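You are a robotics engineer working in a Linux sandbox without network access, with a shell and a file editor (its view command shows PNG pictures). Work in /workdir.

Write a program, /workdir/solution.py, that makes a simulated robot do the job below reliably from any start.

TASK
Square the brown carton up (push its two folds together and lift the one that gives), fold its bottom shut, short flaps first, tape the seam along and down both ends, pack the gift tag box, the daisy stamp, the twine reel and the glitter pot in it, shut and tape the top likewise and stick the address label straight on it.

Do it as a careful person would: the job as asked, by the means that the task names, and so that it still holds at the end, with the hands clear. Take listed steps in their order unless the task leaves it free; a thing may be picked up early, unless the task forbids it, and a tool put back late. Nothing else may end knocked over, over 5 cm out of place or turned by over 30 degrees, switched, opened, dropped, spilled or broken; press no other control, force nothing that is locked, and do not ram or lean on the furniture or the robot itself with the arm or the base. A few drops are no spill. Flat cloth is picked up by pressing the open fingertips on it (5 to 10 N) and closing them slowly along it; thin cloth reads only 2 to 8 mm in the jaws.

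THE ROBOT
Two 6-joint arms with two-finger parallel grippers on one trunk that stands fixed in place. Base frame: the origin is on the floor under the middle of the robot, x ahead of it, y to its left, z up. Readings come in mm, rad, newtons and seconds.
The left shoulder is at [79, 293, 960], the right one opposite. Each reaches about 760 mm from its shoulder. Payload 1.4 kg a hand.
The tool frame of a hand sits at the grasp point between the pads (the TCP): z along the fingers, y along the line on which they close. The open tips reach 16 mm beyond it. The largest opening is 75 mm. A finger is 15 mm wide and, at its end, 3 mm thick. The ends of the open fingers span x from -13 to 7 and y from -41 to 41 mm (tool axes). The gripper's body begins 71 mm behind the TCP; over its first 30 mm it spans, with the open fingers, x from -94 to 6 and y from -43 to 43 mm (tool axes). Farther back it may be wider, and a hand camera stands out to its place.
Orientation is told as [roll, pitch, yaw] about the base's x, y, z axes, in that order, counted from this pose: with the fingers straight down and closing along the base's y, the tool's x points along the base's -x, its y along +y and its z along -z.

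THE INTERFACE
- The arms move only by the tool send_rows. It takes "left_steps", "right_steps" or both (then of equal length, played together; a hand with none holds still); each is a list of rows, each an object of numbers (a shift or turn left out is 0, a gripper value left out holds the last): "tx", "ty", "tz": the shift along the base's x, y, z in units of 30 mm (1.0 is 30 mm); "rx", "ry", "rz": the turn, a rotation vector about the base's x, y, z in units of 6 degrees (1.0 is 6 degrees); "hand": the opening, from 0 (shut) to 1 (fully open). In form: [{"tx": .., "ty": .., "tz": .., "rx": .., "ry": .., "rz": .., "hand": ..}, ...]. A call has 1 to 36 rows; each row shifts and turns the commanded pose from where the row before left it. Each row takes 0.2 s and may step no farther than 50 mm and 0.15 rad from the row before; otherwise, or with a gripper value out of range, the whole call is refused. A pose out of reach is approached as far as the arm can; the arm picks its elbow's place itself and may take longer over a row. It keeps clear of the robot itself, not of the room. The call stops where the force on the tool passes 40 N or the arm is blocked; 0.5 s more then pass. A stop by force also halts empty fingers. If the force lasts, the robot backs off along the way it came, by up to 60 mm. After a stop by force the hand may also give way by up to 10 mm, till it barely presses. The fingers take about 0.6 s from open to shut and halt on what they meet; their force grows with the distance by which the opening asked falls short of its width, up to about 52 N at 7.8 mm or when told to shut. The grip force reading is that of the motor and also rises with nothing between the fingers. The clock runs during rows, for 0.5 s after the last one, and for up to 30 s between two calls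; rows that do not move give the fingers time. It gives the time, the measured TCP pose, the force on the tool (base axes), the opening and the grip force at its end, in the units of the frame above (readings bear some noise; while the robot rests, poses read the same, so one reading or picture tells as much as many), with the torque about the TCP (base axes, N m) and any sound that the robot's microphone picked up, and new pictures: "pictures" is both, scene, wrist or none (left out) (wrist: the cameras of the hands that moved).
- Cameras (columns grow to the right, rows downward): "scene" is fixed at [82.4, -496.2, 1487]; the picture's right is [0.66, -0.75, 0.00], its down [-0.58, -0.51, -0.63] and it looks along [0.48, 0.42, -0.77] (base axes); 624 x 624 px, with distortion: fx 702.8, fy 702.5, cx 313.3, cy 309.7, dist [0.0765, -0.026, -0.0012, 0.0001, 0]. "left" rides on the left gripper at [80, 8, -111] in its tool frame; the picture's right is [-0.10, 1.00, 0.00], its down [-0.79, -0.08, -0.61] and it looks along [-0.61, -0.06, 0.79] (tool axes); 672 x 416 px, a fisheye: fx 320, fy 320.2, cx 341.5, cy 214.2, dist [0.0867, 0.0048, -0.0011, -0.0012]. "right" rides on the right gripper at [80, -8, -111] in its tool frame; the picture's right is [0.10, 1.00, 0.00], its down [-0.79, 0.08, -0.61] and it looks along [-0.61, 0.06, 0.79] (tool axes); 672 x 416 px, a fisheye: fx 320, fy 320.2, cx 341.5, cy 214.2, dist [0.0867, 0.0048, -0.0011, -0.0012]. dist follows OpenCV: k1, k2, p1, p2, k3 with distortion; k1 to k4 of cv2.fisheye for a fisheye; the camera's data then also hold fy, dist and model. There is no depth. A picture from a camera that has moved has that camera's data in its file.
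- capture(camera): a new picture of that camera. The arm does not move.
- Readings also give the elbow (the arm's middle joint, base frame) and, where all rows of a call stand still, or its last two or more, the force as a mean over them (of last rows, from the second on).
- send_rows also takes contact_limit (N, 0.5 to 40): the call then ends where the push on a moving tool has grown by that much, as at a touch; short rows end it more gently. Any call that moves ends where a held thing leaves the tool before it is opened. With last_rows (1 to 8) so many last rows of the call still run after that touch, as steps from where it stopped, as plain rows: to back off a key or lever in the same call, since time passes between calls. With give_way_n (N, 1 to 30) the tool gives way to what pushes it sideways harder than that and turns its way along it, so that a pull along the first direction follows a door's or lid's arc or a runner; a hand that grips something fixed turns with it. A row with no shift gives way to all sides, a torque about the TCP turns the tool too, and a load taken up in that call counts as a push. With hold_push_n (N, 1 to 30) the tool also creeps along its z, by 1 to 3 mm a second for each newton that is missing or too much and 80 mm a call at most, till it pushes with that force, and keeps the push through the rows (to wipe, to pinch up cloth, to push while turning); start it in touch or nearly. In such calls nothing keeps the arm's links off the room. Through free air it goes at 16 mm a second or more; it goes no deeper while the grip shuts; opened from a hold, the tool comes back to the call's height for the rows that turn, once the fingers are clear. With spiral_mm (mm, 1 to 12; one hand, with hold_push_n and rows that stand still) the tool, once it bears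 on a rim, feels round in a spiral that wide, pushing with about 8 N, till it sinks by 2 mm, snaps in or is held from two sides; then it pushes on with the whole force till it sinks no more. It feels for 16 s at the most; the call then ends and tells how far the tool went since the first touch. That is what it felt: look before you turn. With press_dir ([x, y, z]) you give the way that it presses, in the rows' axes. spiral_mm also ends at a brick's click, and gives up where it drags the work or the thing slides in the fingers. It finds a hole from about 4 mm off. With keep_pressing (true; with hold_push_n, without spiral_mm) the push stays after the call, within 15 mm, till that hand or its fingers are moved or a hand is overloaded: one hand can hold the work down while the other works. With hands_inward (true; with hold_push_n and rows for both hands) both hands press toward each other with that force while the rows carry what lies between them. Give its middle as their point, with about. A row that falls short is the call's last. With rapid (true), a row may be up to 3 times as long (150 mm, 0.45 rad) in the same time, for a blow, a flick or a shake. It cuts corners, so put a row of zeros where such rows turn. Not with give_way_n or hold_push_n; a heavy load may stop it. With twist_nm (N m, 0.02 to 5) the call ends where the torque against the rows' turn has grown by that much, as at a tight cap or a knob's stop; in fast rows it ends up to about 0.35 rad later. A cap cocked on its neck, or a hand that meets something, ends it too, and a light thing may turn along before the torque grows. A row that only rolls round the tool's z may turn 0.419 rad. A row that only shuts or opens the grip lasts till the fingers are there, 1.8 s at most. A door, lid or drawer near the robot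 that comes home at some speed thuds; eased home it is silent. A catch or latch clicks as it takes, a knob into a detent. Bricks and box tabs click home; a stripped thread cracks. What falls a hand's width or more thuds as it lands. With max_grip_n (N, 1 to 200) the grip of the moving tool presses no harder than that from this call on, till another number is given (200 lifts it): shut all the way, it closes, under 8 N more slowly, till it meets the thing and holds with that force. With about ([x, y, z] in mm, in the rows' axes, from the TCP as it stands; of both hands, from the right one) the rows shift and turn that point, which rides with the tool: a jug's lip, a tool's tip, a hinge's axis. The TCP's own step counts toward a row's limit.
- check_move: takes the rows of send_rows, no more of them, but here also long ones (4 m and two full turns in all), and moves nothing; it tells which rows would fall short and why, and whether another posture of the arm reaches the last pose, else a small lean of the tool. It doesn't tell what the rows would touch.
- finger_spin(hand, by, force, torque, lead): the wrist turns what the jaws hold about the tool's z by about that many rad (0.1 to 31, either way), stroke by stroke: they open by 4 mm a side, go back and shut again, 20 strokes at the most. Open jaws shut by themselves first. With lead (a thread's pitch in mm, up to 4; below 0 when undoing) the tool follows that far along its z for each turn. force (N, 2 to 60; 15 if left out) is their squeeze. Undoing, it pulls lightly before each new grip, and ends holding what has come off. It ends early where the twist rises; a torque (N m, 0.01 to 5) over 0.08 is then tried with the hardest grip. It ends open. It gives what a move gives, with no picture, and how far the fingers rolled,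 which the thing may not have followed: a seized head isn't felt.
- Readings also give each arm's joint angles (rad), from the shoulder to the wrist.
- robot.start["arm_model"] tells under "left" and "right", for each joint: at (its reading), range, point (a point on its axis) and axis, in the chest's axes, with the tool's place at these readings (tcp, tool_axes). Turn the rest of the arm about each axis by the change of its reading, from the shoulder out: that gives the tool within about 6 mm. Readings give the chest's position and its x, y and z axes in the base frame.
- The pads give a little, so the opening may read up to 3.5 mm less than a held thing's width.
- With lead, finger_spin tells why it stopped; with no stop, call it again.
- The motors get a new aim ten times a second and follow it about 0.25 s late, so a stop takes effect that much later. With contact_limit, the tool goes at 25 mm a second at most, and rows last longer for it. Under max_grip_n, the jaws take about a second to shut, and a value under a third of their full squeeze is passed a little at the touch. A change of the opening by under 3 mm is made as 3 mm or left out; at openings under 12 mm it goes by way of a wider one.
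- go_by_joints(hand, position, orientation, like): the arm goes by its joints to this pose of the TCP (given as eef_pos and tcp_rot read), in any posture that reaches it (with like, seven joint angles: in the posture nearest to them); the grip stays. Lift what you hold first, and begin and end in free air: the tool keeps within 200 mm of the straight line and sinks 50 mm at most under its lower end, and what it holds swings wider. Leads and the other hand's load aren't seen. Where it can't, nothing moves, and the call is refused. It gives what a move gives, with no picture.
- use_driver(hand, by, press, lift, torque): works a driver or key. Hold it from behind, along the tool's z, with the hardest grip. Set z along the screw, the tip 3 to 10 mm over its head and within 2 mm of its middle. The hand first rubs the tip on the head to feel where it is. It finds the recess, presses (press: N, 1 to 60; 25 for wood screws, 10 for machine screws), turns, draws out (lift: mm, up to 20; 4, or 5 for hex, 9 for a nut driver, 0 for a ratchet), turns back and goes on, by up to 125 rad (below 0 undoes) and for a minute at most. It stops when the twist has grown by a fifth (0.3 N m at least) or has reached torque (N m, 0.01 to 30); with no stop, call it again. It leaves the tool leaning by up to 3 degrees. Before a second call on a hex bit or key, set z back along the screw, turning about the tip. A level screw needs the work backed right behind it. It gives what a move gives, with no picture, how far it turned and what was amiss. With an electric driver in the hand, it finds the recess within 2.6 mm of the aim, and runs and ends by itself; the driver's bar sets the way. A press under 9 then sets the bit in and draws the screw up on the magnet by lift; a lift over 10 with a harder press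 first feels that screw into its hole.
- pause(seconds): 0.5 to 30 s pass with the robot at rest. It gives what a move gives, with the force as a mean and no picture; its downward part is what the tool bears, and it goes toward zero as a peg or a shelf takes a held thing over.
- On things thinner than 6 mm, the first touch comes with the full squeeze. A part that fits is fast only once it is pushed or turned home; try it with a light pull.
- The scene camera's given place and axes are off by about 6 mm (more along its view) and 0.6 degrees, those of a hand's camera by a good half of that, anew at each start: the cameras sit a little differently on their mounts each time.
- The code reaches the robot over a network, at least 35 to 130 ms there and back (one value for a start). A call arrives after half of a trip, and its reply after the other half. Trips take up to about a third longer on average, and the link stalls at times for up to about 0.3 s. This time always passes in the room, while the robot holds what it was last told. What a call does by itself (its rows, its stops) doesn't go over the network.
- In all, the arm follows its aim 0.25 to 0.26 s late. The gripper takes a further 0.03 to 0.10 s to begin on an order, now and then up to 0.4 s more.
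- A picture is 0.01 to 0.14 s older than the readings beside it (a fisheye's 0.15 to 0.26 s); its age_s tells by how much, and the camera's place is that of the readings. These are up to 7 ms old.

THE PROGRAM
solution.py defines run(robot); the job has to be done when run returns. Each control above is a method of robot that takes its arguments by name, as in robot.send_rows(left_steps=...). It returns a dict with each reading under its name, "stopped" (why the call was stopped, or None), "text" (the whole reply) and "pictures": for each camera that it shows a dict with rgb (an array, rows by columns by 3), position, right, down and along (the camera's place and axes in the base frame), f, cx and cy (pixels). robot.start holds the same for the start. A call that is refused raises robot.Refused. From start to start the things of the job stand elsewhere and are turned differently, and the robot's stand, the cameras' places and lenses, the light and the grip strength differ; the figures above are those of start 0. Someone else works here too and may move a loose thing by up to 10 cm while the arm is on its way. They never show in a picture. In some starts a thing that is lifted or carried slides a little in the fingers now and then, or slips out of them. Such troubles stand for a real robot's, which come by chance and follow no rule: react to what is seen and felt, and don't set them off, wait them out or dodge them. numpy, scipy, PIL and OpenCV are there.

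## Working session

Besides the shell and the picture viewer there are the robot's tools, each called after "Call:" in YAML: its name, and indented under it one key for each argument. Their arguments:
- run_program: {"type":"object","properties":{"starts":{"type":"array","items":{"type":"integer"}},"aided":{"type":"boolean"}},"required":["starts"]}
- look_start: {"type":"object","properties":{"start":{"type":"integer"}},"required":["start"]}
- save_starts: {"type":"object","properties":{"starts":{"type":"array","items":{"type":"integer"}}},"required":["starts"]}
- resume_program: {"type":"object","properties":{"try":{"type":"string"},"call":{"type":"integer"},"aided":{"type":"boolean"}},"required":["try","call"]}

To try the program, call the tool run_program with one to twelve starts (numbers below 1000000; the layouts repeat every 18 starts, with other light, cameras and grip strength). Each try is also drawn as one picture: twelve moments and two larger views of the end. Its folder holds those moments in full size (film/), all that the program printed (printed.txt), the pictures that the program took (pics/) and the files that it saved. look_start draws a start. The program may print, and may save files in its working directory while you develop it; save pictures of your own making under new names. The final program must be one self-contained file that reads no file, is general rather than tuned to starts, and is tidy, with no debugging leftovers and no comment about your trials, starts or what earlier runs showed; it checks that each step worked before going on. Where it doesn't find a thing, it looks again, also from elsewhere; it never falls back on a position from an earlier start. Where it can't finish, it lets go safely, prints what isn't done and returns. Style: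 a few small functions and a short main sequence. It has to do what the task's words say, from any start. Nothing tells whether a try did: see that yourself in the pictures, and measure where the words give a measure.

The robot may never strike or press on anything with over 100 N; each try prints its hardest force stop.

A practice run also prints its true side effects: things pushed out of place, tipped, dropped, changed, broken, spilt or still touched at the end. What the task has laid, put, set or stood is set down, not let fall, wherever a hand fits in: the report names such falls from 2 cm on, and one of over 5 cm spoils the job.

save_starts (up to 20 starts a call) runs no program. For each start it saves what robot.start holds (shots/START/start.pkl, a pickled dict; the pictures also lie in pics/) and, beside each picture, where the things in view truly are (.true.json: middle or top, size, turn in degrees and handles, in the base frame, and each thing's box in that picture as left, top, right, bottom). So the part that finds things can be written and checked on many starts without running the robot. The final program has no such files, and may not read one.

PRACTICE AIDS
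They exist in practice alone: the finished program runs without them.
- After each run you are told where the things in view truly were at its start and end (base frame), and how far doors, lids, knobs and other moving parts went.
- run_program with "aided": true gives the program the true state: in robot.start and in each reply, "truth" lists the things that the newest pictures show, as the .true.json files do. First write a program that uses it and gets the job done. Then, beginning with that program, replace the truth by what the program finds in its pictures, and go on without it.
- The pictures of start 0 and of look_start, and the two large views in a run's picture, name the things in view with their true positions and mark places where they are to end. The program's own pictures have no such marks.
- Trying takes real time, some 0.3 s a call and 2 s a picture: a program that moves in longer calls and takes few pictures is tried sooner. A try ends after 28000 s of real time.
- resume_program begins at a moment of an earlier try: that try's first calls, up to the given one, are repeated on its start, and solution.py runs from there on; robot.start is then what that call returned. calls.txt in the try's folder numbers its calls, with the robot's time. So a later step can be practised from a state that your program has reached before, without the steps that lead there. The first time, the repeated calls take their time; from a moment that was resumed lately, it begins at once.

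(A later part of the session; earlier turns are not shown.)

View /workdir/v/a.png

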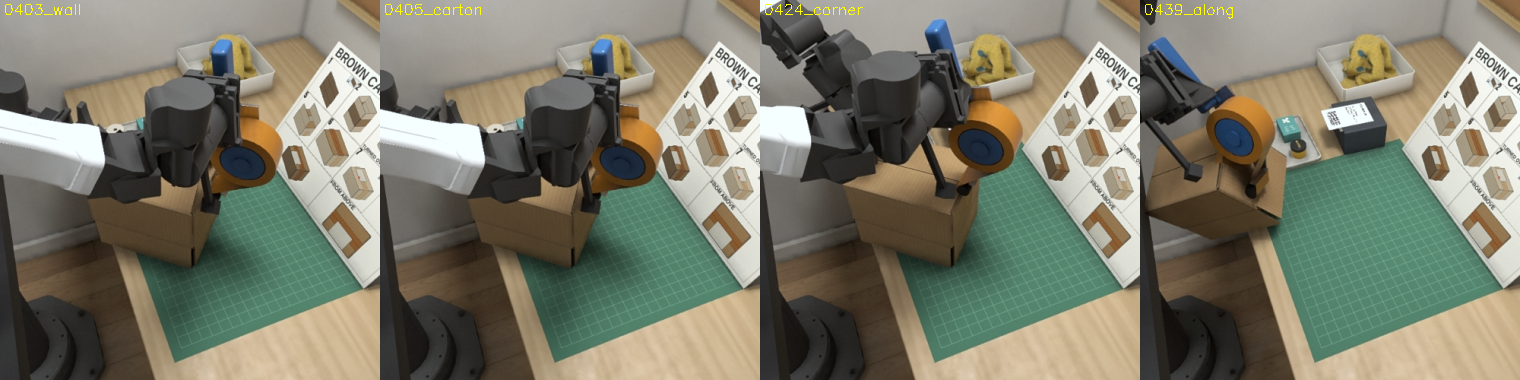

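```bash
cd /workdir; wc -l src/*.py; cat src/a_geom.py src/b_arm.py src/b_room.py
```

```text
   151 src/a_geom.py
   163 src/b_arm.py
   195 src/b_room.py
   226 src/c_rig.py
   158 src/d_mat.py
    77 src/e_cal.py
   147 src/e_find.py
    54 src/f_a_model.py
   157 src/f_b_see.py
   316 src/f_c_fold.py
   184 src/g_gun.py
    94 src/h_pack.py
    63 src/i_label.py
   269 src/y_job.py
    11 src/z_run.py
  2265 total
import copy
import itertools
import re

import cv2
import numpy as np
from scipy import ndimage, stats
from scipy.optimize import least_squares
from scipy.spatial import cKDTree
from scipy.spatial.transform import Rotation

TABLE = 740.0
X, Y, Z = np.eye(3)
DOWN = np.diag([-1.0, 1.0, -1.0])


class Trouble(Exception):
    """A step could not be done."""


# ---------------------------------------------------------------- geometry

def vec(*values):
    return np.array(values, float)


def unit(v):
    return v / np.linalg.norm(v, axis=-1, keepdims=True)


def turn(axis, degrees):
    """The rotation about an axis by one angle, or by each of many."""
    K, a = np.cross(np.eye(3), axis), np.radians(degrees)[..., None, None]
    return np.eye(3) + np.sin(a) * K + (1 - np.cos(a)) * (K @ K)


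def rotvec(R):
    return Rotation.from_matrix(R).as_rotvec()


def pose(p=(0, 0, 0), R=np.eye(3)):
    T = np.zeros(np.broadcast_shapes(np.shape(p)[:-1], R.shape[:-2]) + (4, 4))
    T[..., :3, :3], T[..., :3, 3], T[..., 3, 3] = R, p, 1
    return T


def inv(T):
    return np.linalg.inv(T)


def apply(T, points):
    return np.asarray(points, float) @ T[:3, :3].T + T[:3, 3]


def nudge(six):
    """The small motion given by a shift (mm) and a rotation vector (rad)."""
    return pose(six[:3], Rotation.from_rotvec(six[3:6]).as_matrix())


def flat_pose(x, y, degrees, z=TABLE):
    return pose(np.stack(np.broadcast_arrays(x, y, z), -1), turn(Z, degrees))


def heading(T):
    return np.degrees(np.arctan2(T[1, 0], T[0, 0]))


def wrap(degrees, period=360):
    return (degrees + period / 2) % period - period / 2


def between(A, B, share):
    R = Rotation.from_rotvec(share * rotvec(B[:3, :3] @ A[:3, :3].T)).as_matrix() @ A[:3, :3]
    return pose(A[:3, 3] + share * (B[:3, 3] - A[:3, 3]), R)


def slide(start, goal, shares):
    return np.array([between(start, goal, share) for share in shares])


def gap(A, B):
    """Distance (mm) and angle (degrees) from one pose to another."""
    return vec(np.linalg.norm(B[:3, 3] - A[:3, 3]), np.degrees(np.linalg.norm(rotvec(B[:3, :3] @ A[:3, :3].T))))


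def within(A, B, mm, degrees):
    return all(gap(A, B) < (mm, degrees))


class View:
    """A picture with the lens and the place of its camera."""

    def __init__(self, picture, T=None, gains=1):
        self.rgb = picture["rgb"]
        self.tint(gains)
        self.focal = vec(picture["f"], picture["fy"])
        self.centre = vec(picture["cx"], picture["cy"])
        self.dist = np.array(picture["dist"], float)
        self.fisheye = picture["model"] == "fisheye"
        axes = np.column_stack([picture[k] for k in ("right", "down", "along")])
        self.told = pose(picture["position"], Rotation.from_matrix(axes).as_matrix())
        self.T = self.told if T is None else T
        self.clear = np.ones(self.rgb.shape[:2], np.float32)

    def tint(self, gains):
        self.rgb = np.clip(self.rgb * np.float32(gains), 0, 255).astype(np.uint8)

    def cover(self, centres, radii):
        """Marks the parts of the picture that these balls hide."""
        for pixel, size in zip(self.project(centres), radii * self.focal[0] / np.linalg.norm(centres - self.T[:3, 3], axis=1)):
            cv2.circle(self.clear, tuple(map(int, pixel)), int(size), 0, -1)

    def project(self, points, T=None):
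        """Pixels of points; those behind the camera land far outside the picture."""
        p = apply(inv(self.T if T is None else T), points)
        x, y, z = p[..., 0], p[..., 1], p[..., 2]
        k = self.dist
        if self.fisheye:
            r = np.hypot(x, y) + 1e-9
            a = np.arctan2(r, z)
            s = a * (1 + k[0] * a**2 + k[1] * a**4 + k[2] * a**6 + k[3] * a**8) / r
            u, v, seen = x * s, y * s, a < 1.35
        else:
            x, y = x / np.maximum(z, 1), y / np.maximum(z, 1)
            r2 = x * x + y * y
            s = 1 + k[0] * r2 + k[1] * r2**2 + k[4] * r2**3
            u = x * s + 2 * k[2] * x * y + k[3] * (r2 + 2 * x * x)
            v = y * s + k[2] * (r2 + 2 * y * y) + 2 * k[3] * x * y
            seen = r2 < 1.2
        return np.where(seen[..., None], np.stack([u, v], -1) * self.focal + self.centre, -9999.0)

    def rays(self, pixels):
        K = vec(self.focal[0], 0, self.centre[0], 0, self.focal[1], self.centre[1], 0, 0, 1).reshape(3, 3)
        undistort = cv2.fisheye.undistortPoints if self.fisheye else cv2.undistortPoints
        xy = undistort(np.asarray(pixels, float).reshape(-1, 1, 2), K, self.dist).reshape(-1, 2)
        return unit(np.column_stack([xy, np.ones(len(xy))])) @ self.T[:3, :3].T

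    def at_height(self, pixels, z):
        d = self.rays(pixels)
        return self.T[:3, 3] + d * ((z - self.T[2, 3]) / d[:, 2:])

    def sample(self, image, points, T=None):
        px = self.project(points, T).astype(np.float32)
        px = px.reshape(px.shape[0], -1, 2)
        out = cv2.remap(image, px[..., 0], px[..., 1], cv2.INTER_LINEAR)
        return out.reshape(np.shape(points)[:-1] + image.shape[2:])

    def rectify(self, image, plane, xs, ys):
        """The image as it falls on the x-y plane of a frame: rows follow ys, columns xs."""
        gx, gy = np.meshgrid(xs, ys)
        return self.sample(image, apply(plane, np.stack([gx, gy, 0 * gx], -1)))


# ---------------------------------------------------------------- arms

LINKS = vec([0, 0, 0], [20, 0, 0], [0, 0, 264], [245, 0, 60], [74, 0, 0], [0, 0, 0])
AXES = vec(Z, Y, Y, Y, Z, X)
FLANGE = pose((166.3, 0, -44), vec([0, 0, 1], [0, 1, 0], [-1, 0, 0]))
LOW = vec(-2.5, -1.536, -1.536, -1.536, -1.536, -2.06)
HIGH = vec(2.5, 2.06, 1.483, 1.536, 1.536, 2.06)
MASSES = vec(0, 1.3, 0.9, 0.46, 0.35, 0.8)
CENTRES = vec([0, 0, 0], [0, 0, 132], [125, 0, 55], [60, 0, 0], [10, 0, 0], [80, 0, 0])
SAG = np.radians([0.07, 0.07, 0.06, 0.3, 0.45, 0.45])
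STIFFNESS = vec(80, 80, 80, 10, 10, 10)
FRICTION = np.radians([0.22, 0.55, 0.4, 0.4, 0.35, 0.35])
TIP = vec(-3, 0, 16)
# Spread of an arm's unknowns: joint offsets, camera mount, stand, sag.
SPREAD = np.r_[np.radians([0.4, 0.4, 0.4, 2.5, 2.5, 2.5]), [2.5] * 3, [0.005] * 3, 15, 15, 3, 0.001, 0.001, 0.006, SAG * 0.3]


class Arm:
    """One arm: its kinematics, the errors of its readings and the pose that it was last told."""

    def __init__(self, side):
        self.side = side
        self.sign = 1 if side == "right" else -1
        self.base = vec(60, -300 * self.sign, 960)
        self.aim = None
        self.opening = 1.0
        self.errors, self.gains = np.zeros(len(SPREAD)), 1
        self.goal, self.push, self.slack = None, np.zeros(3), np.zeros(6)
        self.unload()

    def unload(self):
        """Forgets what the hand holds: its name, the grip on it, where it was taken, the balls that cover it and its weight."""
        self.load = self.grip = self.taken_at = None
        self.held, self.weight, self.weight_at, self.point = np.zeros((0, 4)), 0.0, TIP, TIP

    def read(self, reply):
        def get(name):
            return np.array(reply[f"{self.side}_{name}"], float)

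        self.reading = pose(get("eef_pos"), Rotation.from_euler("xyz", get("tcp_rot")).as_matrix() @ DOWN)
        self.force, self.width = get("wrist_force"), float(get("gripper_width"))
        q = get("joint angles")
        self.q = vec(self.sign * q[0], q[1], q[3] - np.pi / 2, q[4], self.sign * (np.pi / 2 - q[5]), self.sign * q[6])
        if self.aim is None:
            self.aim = self.goal = self.reading
            self.wanted = self.q

    def frames(self, q):
        """The poses of the six links and of the tool."""
        out = [pose(self.base)]
        for k in range(6):
            out.append(out[-1] @ pose(LINKS[k], turn(AXES[k], np.degrees(q[..., k]))))
        return out[1:] + [out[-1] @ FLANGE]

    def joints(self, T):
        """Joint angles for tool poses, and their least distance from a limit (negative: out of reach)."""
        W = T @ inv(FLANGE)
        x, y, z = np.moveaxis(W[..., :3, 3] - self.base, -1, 0)
        yaw = np.arctan2(y, x)
        R = turn(Z, -np.degrees(yaw)) @ W[..., :3, :3]
        swing = np.arcsin(np.clip(R[..., 1, 0], -1, 1))
        pitch = (np.arctan2(-R[..., 2, 0], R[..., 0, 0]) + np.pi / 2) % (2 * np.pi) - np.pi / 2
        roll = np.arctan2(-R[..., 1, 2], R[..., 1, 1])
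        r, h = np.hypot(x, y) - 20 - 74 * np.cos(pitch), z + 74 * np.sin(pitch)
        upper, fore, span = 264.0, np.hypot(245, 60), np.hypot(r, h)
        bend = np.arccos(np.clip((span**2 - upper**2 - fore**2) / (2 * upper * fore), -1, 1))
        shoulder = np.arctan2(r, h) - np.arctan2(fore * np.sin(bend), upper + fore * np.cos(bend))
        elbow = bend - np.arctan2(245, 60)
        q = np.stack([yaw, shoulder, elbow, pitch - shoulder - elbow, swing, roll], -1)
        low, high = LOW + np.maximum(self.errors[:6], 0), HIGH + np.minimum(self.errors[:6], 0)
        return q, np.minimum(np.minimum(q - low, high - q).min(-1), (upper + fore - 2 - span) / 100)

    def weight_torques(self, q):
        frames = np.array(self.frames(q)[:6])
        centres = np.einsum("nij,nj->ni", frames[:, :3, :3], CENTRES) + frames[:, :3, 3]
        outer = np.triu(np.ones((6, 6))) * MASSES
        moments = outer @ centres - outer.sum(1)[:, None] * frames[:, :3, 3]
        return np.einsum("ni,nij,nj->n", np.cross(moments, -0.00981 * Z), frames[:, :3, :3], AXES)

    def true(self, told=None, errors=None):
        """Where the tool really is when it reads the pose told."""
        e = self.errors if errors is None else errors
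        q = self.joints(self.reading if told is None else told)[0]
        T = self.frames(q + e[:6] + (SAG + e[18:]) * self.weight_torques(q))[-1]
        return pose(self.base) @ nudge(e[12:18]) @ pose(-self.base) @ T

    def told(self, T):
        """The reading at which the tool really has the pose T."""
        told = T
        for _ in range(3):
            told = told @ inv(self.true(told)) @ T
        return told

    def torques(self, q):
        """The joint torques (N m) that the push and the thing held ask for."""
        return (self.levers(q, self.point) @ self.push + self.levers(q, self.weight_at) @ Z * self.weight) / 1000

    def command(self, T, push):
        """The pose to tell, so that the soft joints bring the tool to T and it pushes there with this force."""
        q = self.joints(self.told(T))[0]
        self.slack = np.clip(self.slack + 4 * (q - self.wanted), -FRICTION, FRICTION)
        self.goal, self.push, self.wanted = T, push, q
        if push.any():
            self.push = push * min(self.strength(q, unit(push)) / np.linalg.norm(push), 1)
        return self.frames(q + self.slack + self.torques(q) * (1 / STIFFNESS + SAG))[-1]

    def levers(self, q, point):
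        """How a point of the tool moves (mm) as each joint turns."""
        frames = np.stack(self.frames(q), -3)
        axes = np.einsum("...nij,nj->...ni", frames[..., :6, :3, :3], AXES)
        return np.cross(axes, (frames[..., 6:, :3, :3] @ point + frames[..., 6:, :3, 3]) - frames[..., :6, :3, 3])

    def strength(self, q, way):
        """The hardest push (N) for which the hand does not trail its command so far that the arm counts as blocked."""
        turns = self.levers(q, self.point) @ way * (1 / STIFFNESS + SAG) / 1000
        give = np.linalg.norm(np.einsum("...n,...ni->...i", turns, self.levers(q, np.zeros(3))), axis=-1)
        return 72 / np.maximum(give - 2.5, 2.5)

    def accept(self):
        """Takes the place at which the hand has come to rest in free air as the one that was asked for."""
        self.goal, self.push = self.now(), np.zeros(3)
        self.wanted = self.joints(self.told(self.goal))[0]
        self.aim = self.command(self.goal, self.push)

    def now(self):
        """Where the tool really is, with the give of the links under its load."""
        return self.true(self.frames(self.q - SAG * self.torques(self.q))[-1])

    def lag(self, but=np.zeros(3)):
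        """How far the working point is short of its goal, and the further push that would take it there, but for their parts along a direction."""
        levers, rest = self.levers(self.q, self.point), np.eye(3) - np.outer(but, but)
        short = rest @ (apply(self.goal, self.point) - apply(self.now(), self.point))
        return short, rest @ np.linalg.solve(levers.T * (1 / STIFFNESS + SAG) @ levers / 1000 + np.eye(3), short)

    def camera(self, view, reading, errors=None):
        e = self.errors if errors is None else errors
        return self.true(reading, e) @ inv(reading) @ view.told @ nudge(e[6:12])

    def margin(self, T):
        return self.joints(T)[1]

    def bearing(self, p):
        return np.degrees(np.arctan2(p[1] - self.base[1], p[0] - self.base[0]))


def facing(along, camera_side):
    """The tool's axes with the fingers along one direction and the camera on the given side."""
    z = unit(vec(*along))
    x = unit(camera_side - z * (z @ camera_side))
    return np.column_stack([x, np.cross(z, x), z])


def tip_at(point, R):
    return pose(point - R @ TIP, R)


def touch(points, normals, R):
    """Poses in which the end of the shut fingers lies on surfaces, and how steeply the fingers' sides rise from them."""
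    x, y, z = np.moveaxis(np.einsum("...ij,...i->...j", R, normals), -1, 0)
    corner = np.stack([10 * np.tanh(5 * x), 3 * np.tanh(5 * y), 0 * z], -1)
    return tip_at(points + np.einsum("...ij,...j->...i", R, corner), R), -z - 0.75 * np.maximum(x, 0) - 0.2 * np.abs(y)


# ---------------------------------------------------------------- keeping clear

# Balls (x, y, z, radius) that cover the arm: one open finger, the hand, the wrist and the two long links.
FINGER = vec([-7, 2, 13, 3], [3, 2, 13, 3], [-13, 3, 3, 4], [2, 3, 3, 5], [-21, 5, -9, 6], [1, 5, -9, 6], [-10, 6, -16, 7],
             [-33, 7, -25, 8], [-1, 7, -25, 8], [-18, 8, -32, 9], [-48, 10, -42, 11], [-3, 10, -42, 11], [-26, 12, -52, 13],
             [-80, 13, -62, 14], [-56, 14, -62, 15], [-6, 14, -62, 15])
HAND = vec(*[[x, y, -78, 18] for x in (-79, -44, -9) for y in (-30, 0, 30)], [-84, 0, -102, 16], [-44, 0, -108, 31], [-44, 0, -138, 31],
           [0, 0, -124, 9], [20, 0, -124, 9], [40, 0, -124, 9], [60, 0, -124, 9], [87, 0, -123, 22])
WRIST = vec([0, 0, 0, 42], [45, 0, 10, 42], [55, 0, 65, 45])
FOREARM = vec([0, 0, 0, 50], [60, 0, 55, 40], [120, 0, 60, 38], [180, 0, 60, 38])
UPPER_ARM = vec([0, 0, 70, 45], [0, 0, 135, 45], [0, 0, 200, 45])

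# Boxes (two corners each) that cover the things, each in its own frame. The table and the room have the mat's frame.
TABLE_EDGE = -245
SHAPES = {"table": [((TABLE_EDGE, -900, -200), (500, 640, 0))],
          "room": [((-1500, 630, -700), (700, 900, 1500)), ((70, 400, 0), (330, 630, 130)), ((130, -700, 0), (400, -430, 100))],
          "trunk": [((-300, -400, 0), (170, 400, 900)), ((-900, -900, 1380), (1200, 900, 1900))],
          "leaflet": [((0, -230, 0), (150, 230, 360))], "tray": [((-92, -92, 0), (92, 92, 14))],
          "feeder": [((-34, -62, -75), (88, 62, 1))], "label": [((-57, -38, -2), (0, 38, 3))],
          "gun": [((-153, -27, -29), (-20, -5, 16)), ((-15, -33, -29), (89, 64, 29)), ((80, -60, -29), (154, 30, 27))],
          "gift tag box": [((-35, -22.5, 0), (35, 22.5, 28))], "daisy stamp": [((-25, -18, 0), (25, 18, 25))],
          "twine reel": [((-20, -20, 0), (20, 20, 34))], "glitter pot": [((-18, -18, 0), (18, 18, 34))]}


def balls(arm, q, opening=None):
    """Centres and radii of the balls that cover an arm and what it holds."""
    parts = {6: np.vstack([FINGER, FINGER * (1, -1, 1, 1), HAND, arm.held]), 3: WRIST, 2: FOREARM, 1: UPPER_ARM}
    frames = arm.frames(q)
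    centres = [part[:, :3] @ np.swapaxes(frames[k][..., :3, :3], -1, -2) + frames[k][..., None, :3, 3] for k, part in parts.items()]
    apart = 37.5 * np.asarray(arm.opening if opening is None else opening)[..., None, None] * frames[6][..., None, :3, 1]
    centres[0][..., :32, :] += apart * np.repeat((1, -1), 16)[:, None]
    return np.concatenate(centres, -2), np.concatenate([part[:, 3] for part in parts.values()])


def block(T, low, high):
    """A box between two corners in a frame."""
    low, high = vec(*low), vec(*high)
    return inv(T @ pose((low + high) / 2)).astype(np.float32), np.abs(high - low).astype(np.float32) / 2


def blocks_of(name, T):
    return [block(T, low, high) for low, high in SHAPES[name]]


def distances(points, blocks):
    """Signed distance of each point from the nearest block."""
    points, least = points.astype(np.float32), np.float32(1e3)
    for T, half in blocks:
        beyond = np.abs(points @ np.swapaxes(T[..., :3, :3], -1, -2) + T[..., None, :3, 3]) - half
        outside = np.maximum(beyond, 0)
        deepest = np.maximum(np.maximum(beyond[..., 0], beyond[..., 1]), beyond[..., 2])
        least = np.minimum(least, np.sqrt(np.einsum("...i,...i", outside, outside)) + np.minimum(deepest, 0))
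    return least


def arm_blocks(arm, T=None, opening=None):
    """Blocks that cover an arm, for the other one to avoid."""
    frames = arm.frames(arm.joints(arm.goal if T is None else T)[0])
    wide = 37.5 * (arm.opening if opening is None else opening)
    return [block(frames[6], (-25, -wide - 8, -12), (8, wide + 8, 16)), block(frames[6], (-55, -wide - 20, -45), (8, wide + 20, -12)),
            block(frames[6], (-94, -wide - 30, -112), (8, wide + 30, -45)), block(frames[6], (-75, -30, -166), (-13, 30, -112)),
            block(frames[6], (-13, -20, -142), (105, 20, -104)), block(frames[3], (-38, -38, -38), (98, 38, 105)),
            block(frames[2], (-40, -38, 0), (245, 38, 98)), block(frames[1], (-45, -45, 0), (45, 45, 300))]


def room_left(arm, q, blocks, opening=None, touching=False):
    """The least gap between an arm and the blocks. At work, the fingertips may touch and the rest needs ever more room."""
    centres, radii = balls(arm, q, opening)
    if touching:
        radii = radii + np.r_[np.tile(np.clip((4 - FINGER[:, 2]) * 0.1, -8, 6) - 12 * (FINGER[:, 2] > 0), 2), np.full(len(radii) - 32, 6)]
    return (distances(centres, blocks) - radii).min(-1)


def orientations(step=15):
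    """Tool axes in all directions that point level or downward, each at all rolls."""
    leans = [turn(Z, spin) @ turn(Y, -lean) @ turn(Z, -spin) for lean in range(0, 106, step * 2 // 3)
             for spin in np.linspace(0, 360, int(360 / step * np.sin(np.radians(lean))) + 1, endpoint=False)]
    return (np.array(leans)[:, None] @ turn(Z, np.arange(0, 360, step)) @ DOWN).reshape(-1, 3, 3)


ORIENTATIONS = orientations()
DOWNWARD = ORIENTATIONS[ORIENTATIONS[:, 2, 2] < -0.3]
TURNS, NEIGHBOURS = cKDTree(DOWNWARD.reshape(-1, 9)).query(DOWNWARD.reshape(-1, 9), 19)
TURNS = 15 * TURNS**2


def rate(arm, paths, blocks, opening=None, touching=True):
    """Marks for paths (path, step, pose) by their distance from the joints' limits and from things: below 0 is no good."""
    q, margin = arm.joints(paths)
    marks = (margin.min(1) - 0.04) * 60
    marks[np.abs(np.diff(q, axis=1)).max((1, 2), initial=0) > 1.5] = -99
    good = marks > (0 if (marks > 1).sum() > 20 else -2)
    marks[~good] -= 50
    if good.any():
        gaps = room_left(arm, q[good], blocks, opening, touching).min(1)
        worst = np.minimum(marks[good], gaps)
        marks[good] = np.where(worst < 0, worst, 1 / (1 / (np.abs(marks[good]) + 1e-3) + 1 / (np.abs(gaps) + 1e-3) + 0.05))
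    return marks


def route(arm, goal, blocks, want=30):
    """Joint angles on a clear way from where the arm is to the goal: direct, or by one or two places in between."""
    start, end = arm.joints(arm.goal)[0], arm.joints(goal)[0]
    ends = room_left(arm, np.array([start, end]), blocks)
    spread = 0

    def clear(a, b, count=70):
        q = a[..., None, :] + np.linspace(0, 1, count)[:, None] * (b - a)[..., None, :]
        need = np.minimum(*[least - 2 + 90 * (1 - spread) * np.abs(q - at).max(-1) for least, at in zip(ends, (start, end))])
        return (room_left(arm, q, blocks) > np.minimum(need, want * (1 - spread))).all(-1)

    if clear(start, end):
        return [end]
    rng = np.random.default_rng(0)
    for spread in (0.1, 0.2, 0.3, 0.45, 0.6, 0.75):
        hands = arm.frames(start + rng.choice((0, 0, 0.2, 0.5, 0.8, 1, 1), (240, 1)) * (end - start))[-1]
        lifts = rng.normal(0, 100 * spread, (240, 3)) + rng.random((240, 1)) * (120 + 300 * spread) * Z
        turns = Rotation.from_rotvec(rng.normal(0, spread, (240, 3))).as_matrix()
        vias, margin = arm.joints(pose(lifts) @ hands @ pose(-60 * rng.random((240, 1)) * Z, turns))
        vias = vias[margin > 0.08]
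        vias = vias[room_left(arm, vias, blocks) > want * (1 - spread)]
        firsts, lasts = vias[clear(start, vias, 15)], vias[clear(vias, end, 15)]
        ways = [(a, b) for a in firsts for b in lasts]
        ways.sort(key=lambda way: np.linalg.norm(np.diff([start, *way, end], axis=0) * (2, 2, 2, 1, 1, 0.5), axis=1).sum())
        for a, b in ways[:80]:
            if clear(a, b, 15) and clear(a, b) and clear(start, a) and clear(b, end):
                return [a, b, end]
    raise Trouble(f"the {arm.side} arm found no clear way")


# A plan is (merit, mark, path): the mark tells how much room the path leaves, the merit also counts what it costs.

def best(arm, paths, blocks, opening, cost=0):
    """The plan for the best of many paths for a hand at work."""
    marks = rate(arm, paths, blocks, opening)
    merits = np.where(marks > 0, 100 + marks - cost, marks - np.asarray(cost) / 10)
    k = np.argmax(merits)
    return merits[k], marks[k], paths[k]


def cheapest(costs, stiffness):
    """The total cost and the chain of neighbouring tool axes, one a step, that costs least."""
    totals, sources = costs[:, 0], []
    for cost in costs.T[1:]:
        ways = totals[NEIGHBOURS] + stiffness * TURNS
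        sources.append(np.take_along_axis(NEIGHBOURS, ways.argmin(1)[:, None], 1)[:, 0])
        totals = ways.min(1) + cost
    chosen = [totals.argmin()]
    for source in reversed(sources):
        chosen.insert(0, source[chosen[0]])
    return totals.min(), chosen


def smoothest(arm, poses, blocks, opening, costs, stiffness=1):
    """The plan that takes at each step one of the poses (axes, step), keeping clear and turning little."""
    steps = np.arange(poses.shape[1])
    blocks = [[(T[k] if T.ndim > 2 else T, half) for T, half in blocks] for k in steps]
    marks = np.column_stack([rate(arm, poses[:, k:k + 1], blocks[k], opening) for k in steps])
    costs = costs + np.where(marks > 0, 10 / (np.abs(marks) + 0.5), 30 - 20 * marks)
    for _ in range(25):
        total, chosen = cheapest(costs, stiffness)
        path, marked = poses[chosen, steps], marks[chosen, steps]
        turns = {k: rate(arm, slide(poses[chosen[k - 1], k], path[k], (0.3, 0.7))[None], blocks[k], opening)[0] for k in steps[1:] if chosen[k] != chosen[k - 1]}
        cuts = [k for k, mark in turns.items() if mark < 0.7 * marked[k - 1:k + 1].min()]
        if not cuts or marked.min() < -3:
            break
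        for k in cuts:
            costs[chosen[k - 1:k + 1], (k - 1, k)] += 2
    return 100 - total - 10 * len(cuts), min([*marked, *turns.values()]), path


def near(wanted, degrees):
    """The tool axes within an angle of the wanted ones, and how far off each is."""
    offs = np.degrees(np.linalg.norm(rotvec(ORIENTATIONS @ wanted.T), axis=1))
    return np.concatenate([[wanted], ORIENTATIONS[offs < degrees]]), np.r_[0, offs[offs < degrees]]


def weakness(arm, T, push, way=-Z):
    """By how many newtons a hand in these poses falls short of pushing so hard."""
    return np.maximum(push - arm.strength(arm.joints(T)[0], way), 0)


def above(arm, T, height, most=15):
    """Poses so much higher, leaning outward as far as the arm needs, up to so many degrees."""
    out = T[..., :3, 3] - arm.base
    leans = Rotation.from_rotvec((np.radians(np.linspace(0, most, 4))[:, None] * unit(np.cross(out, Z))[..., None, :]).reshape(-1, 3)).as_matrix()
    poses = pose(T[..., None, :3, 3] + height * Z, leans.reshape(T.shape[:-2] + (4, 3, 3)) @ T[..., None, :3, :3])
    least = np.minimum(arm.margin(poses), 0.11).argmax(-1)
    return np.take_along_axis(poses, least[..., None, None, None], -3)[..., 0, :, :]


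def lifted(T):
    return pose(40 * Z) @ T @ pose(-20 * Z)
```

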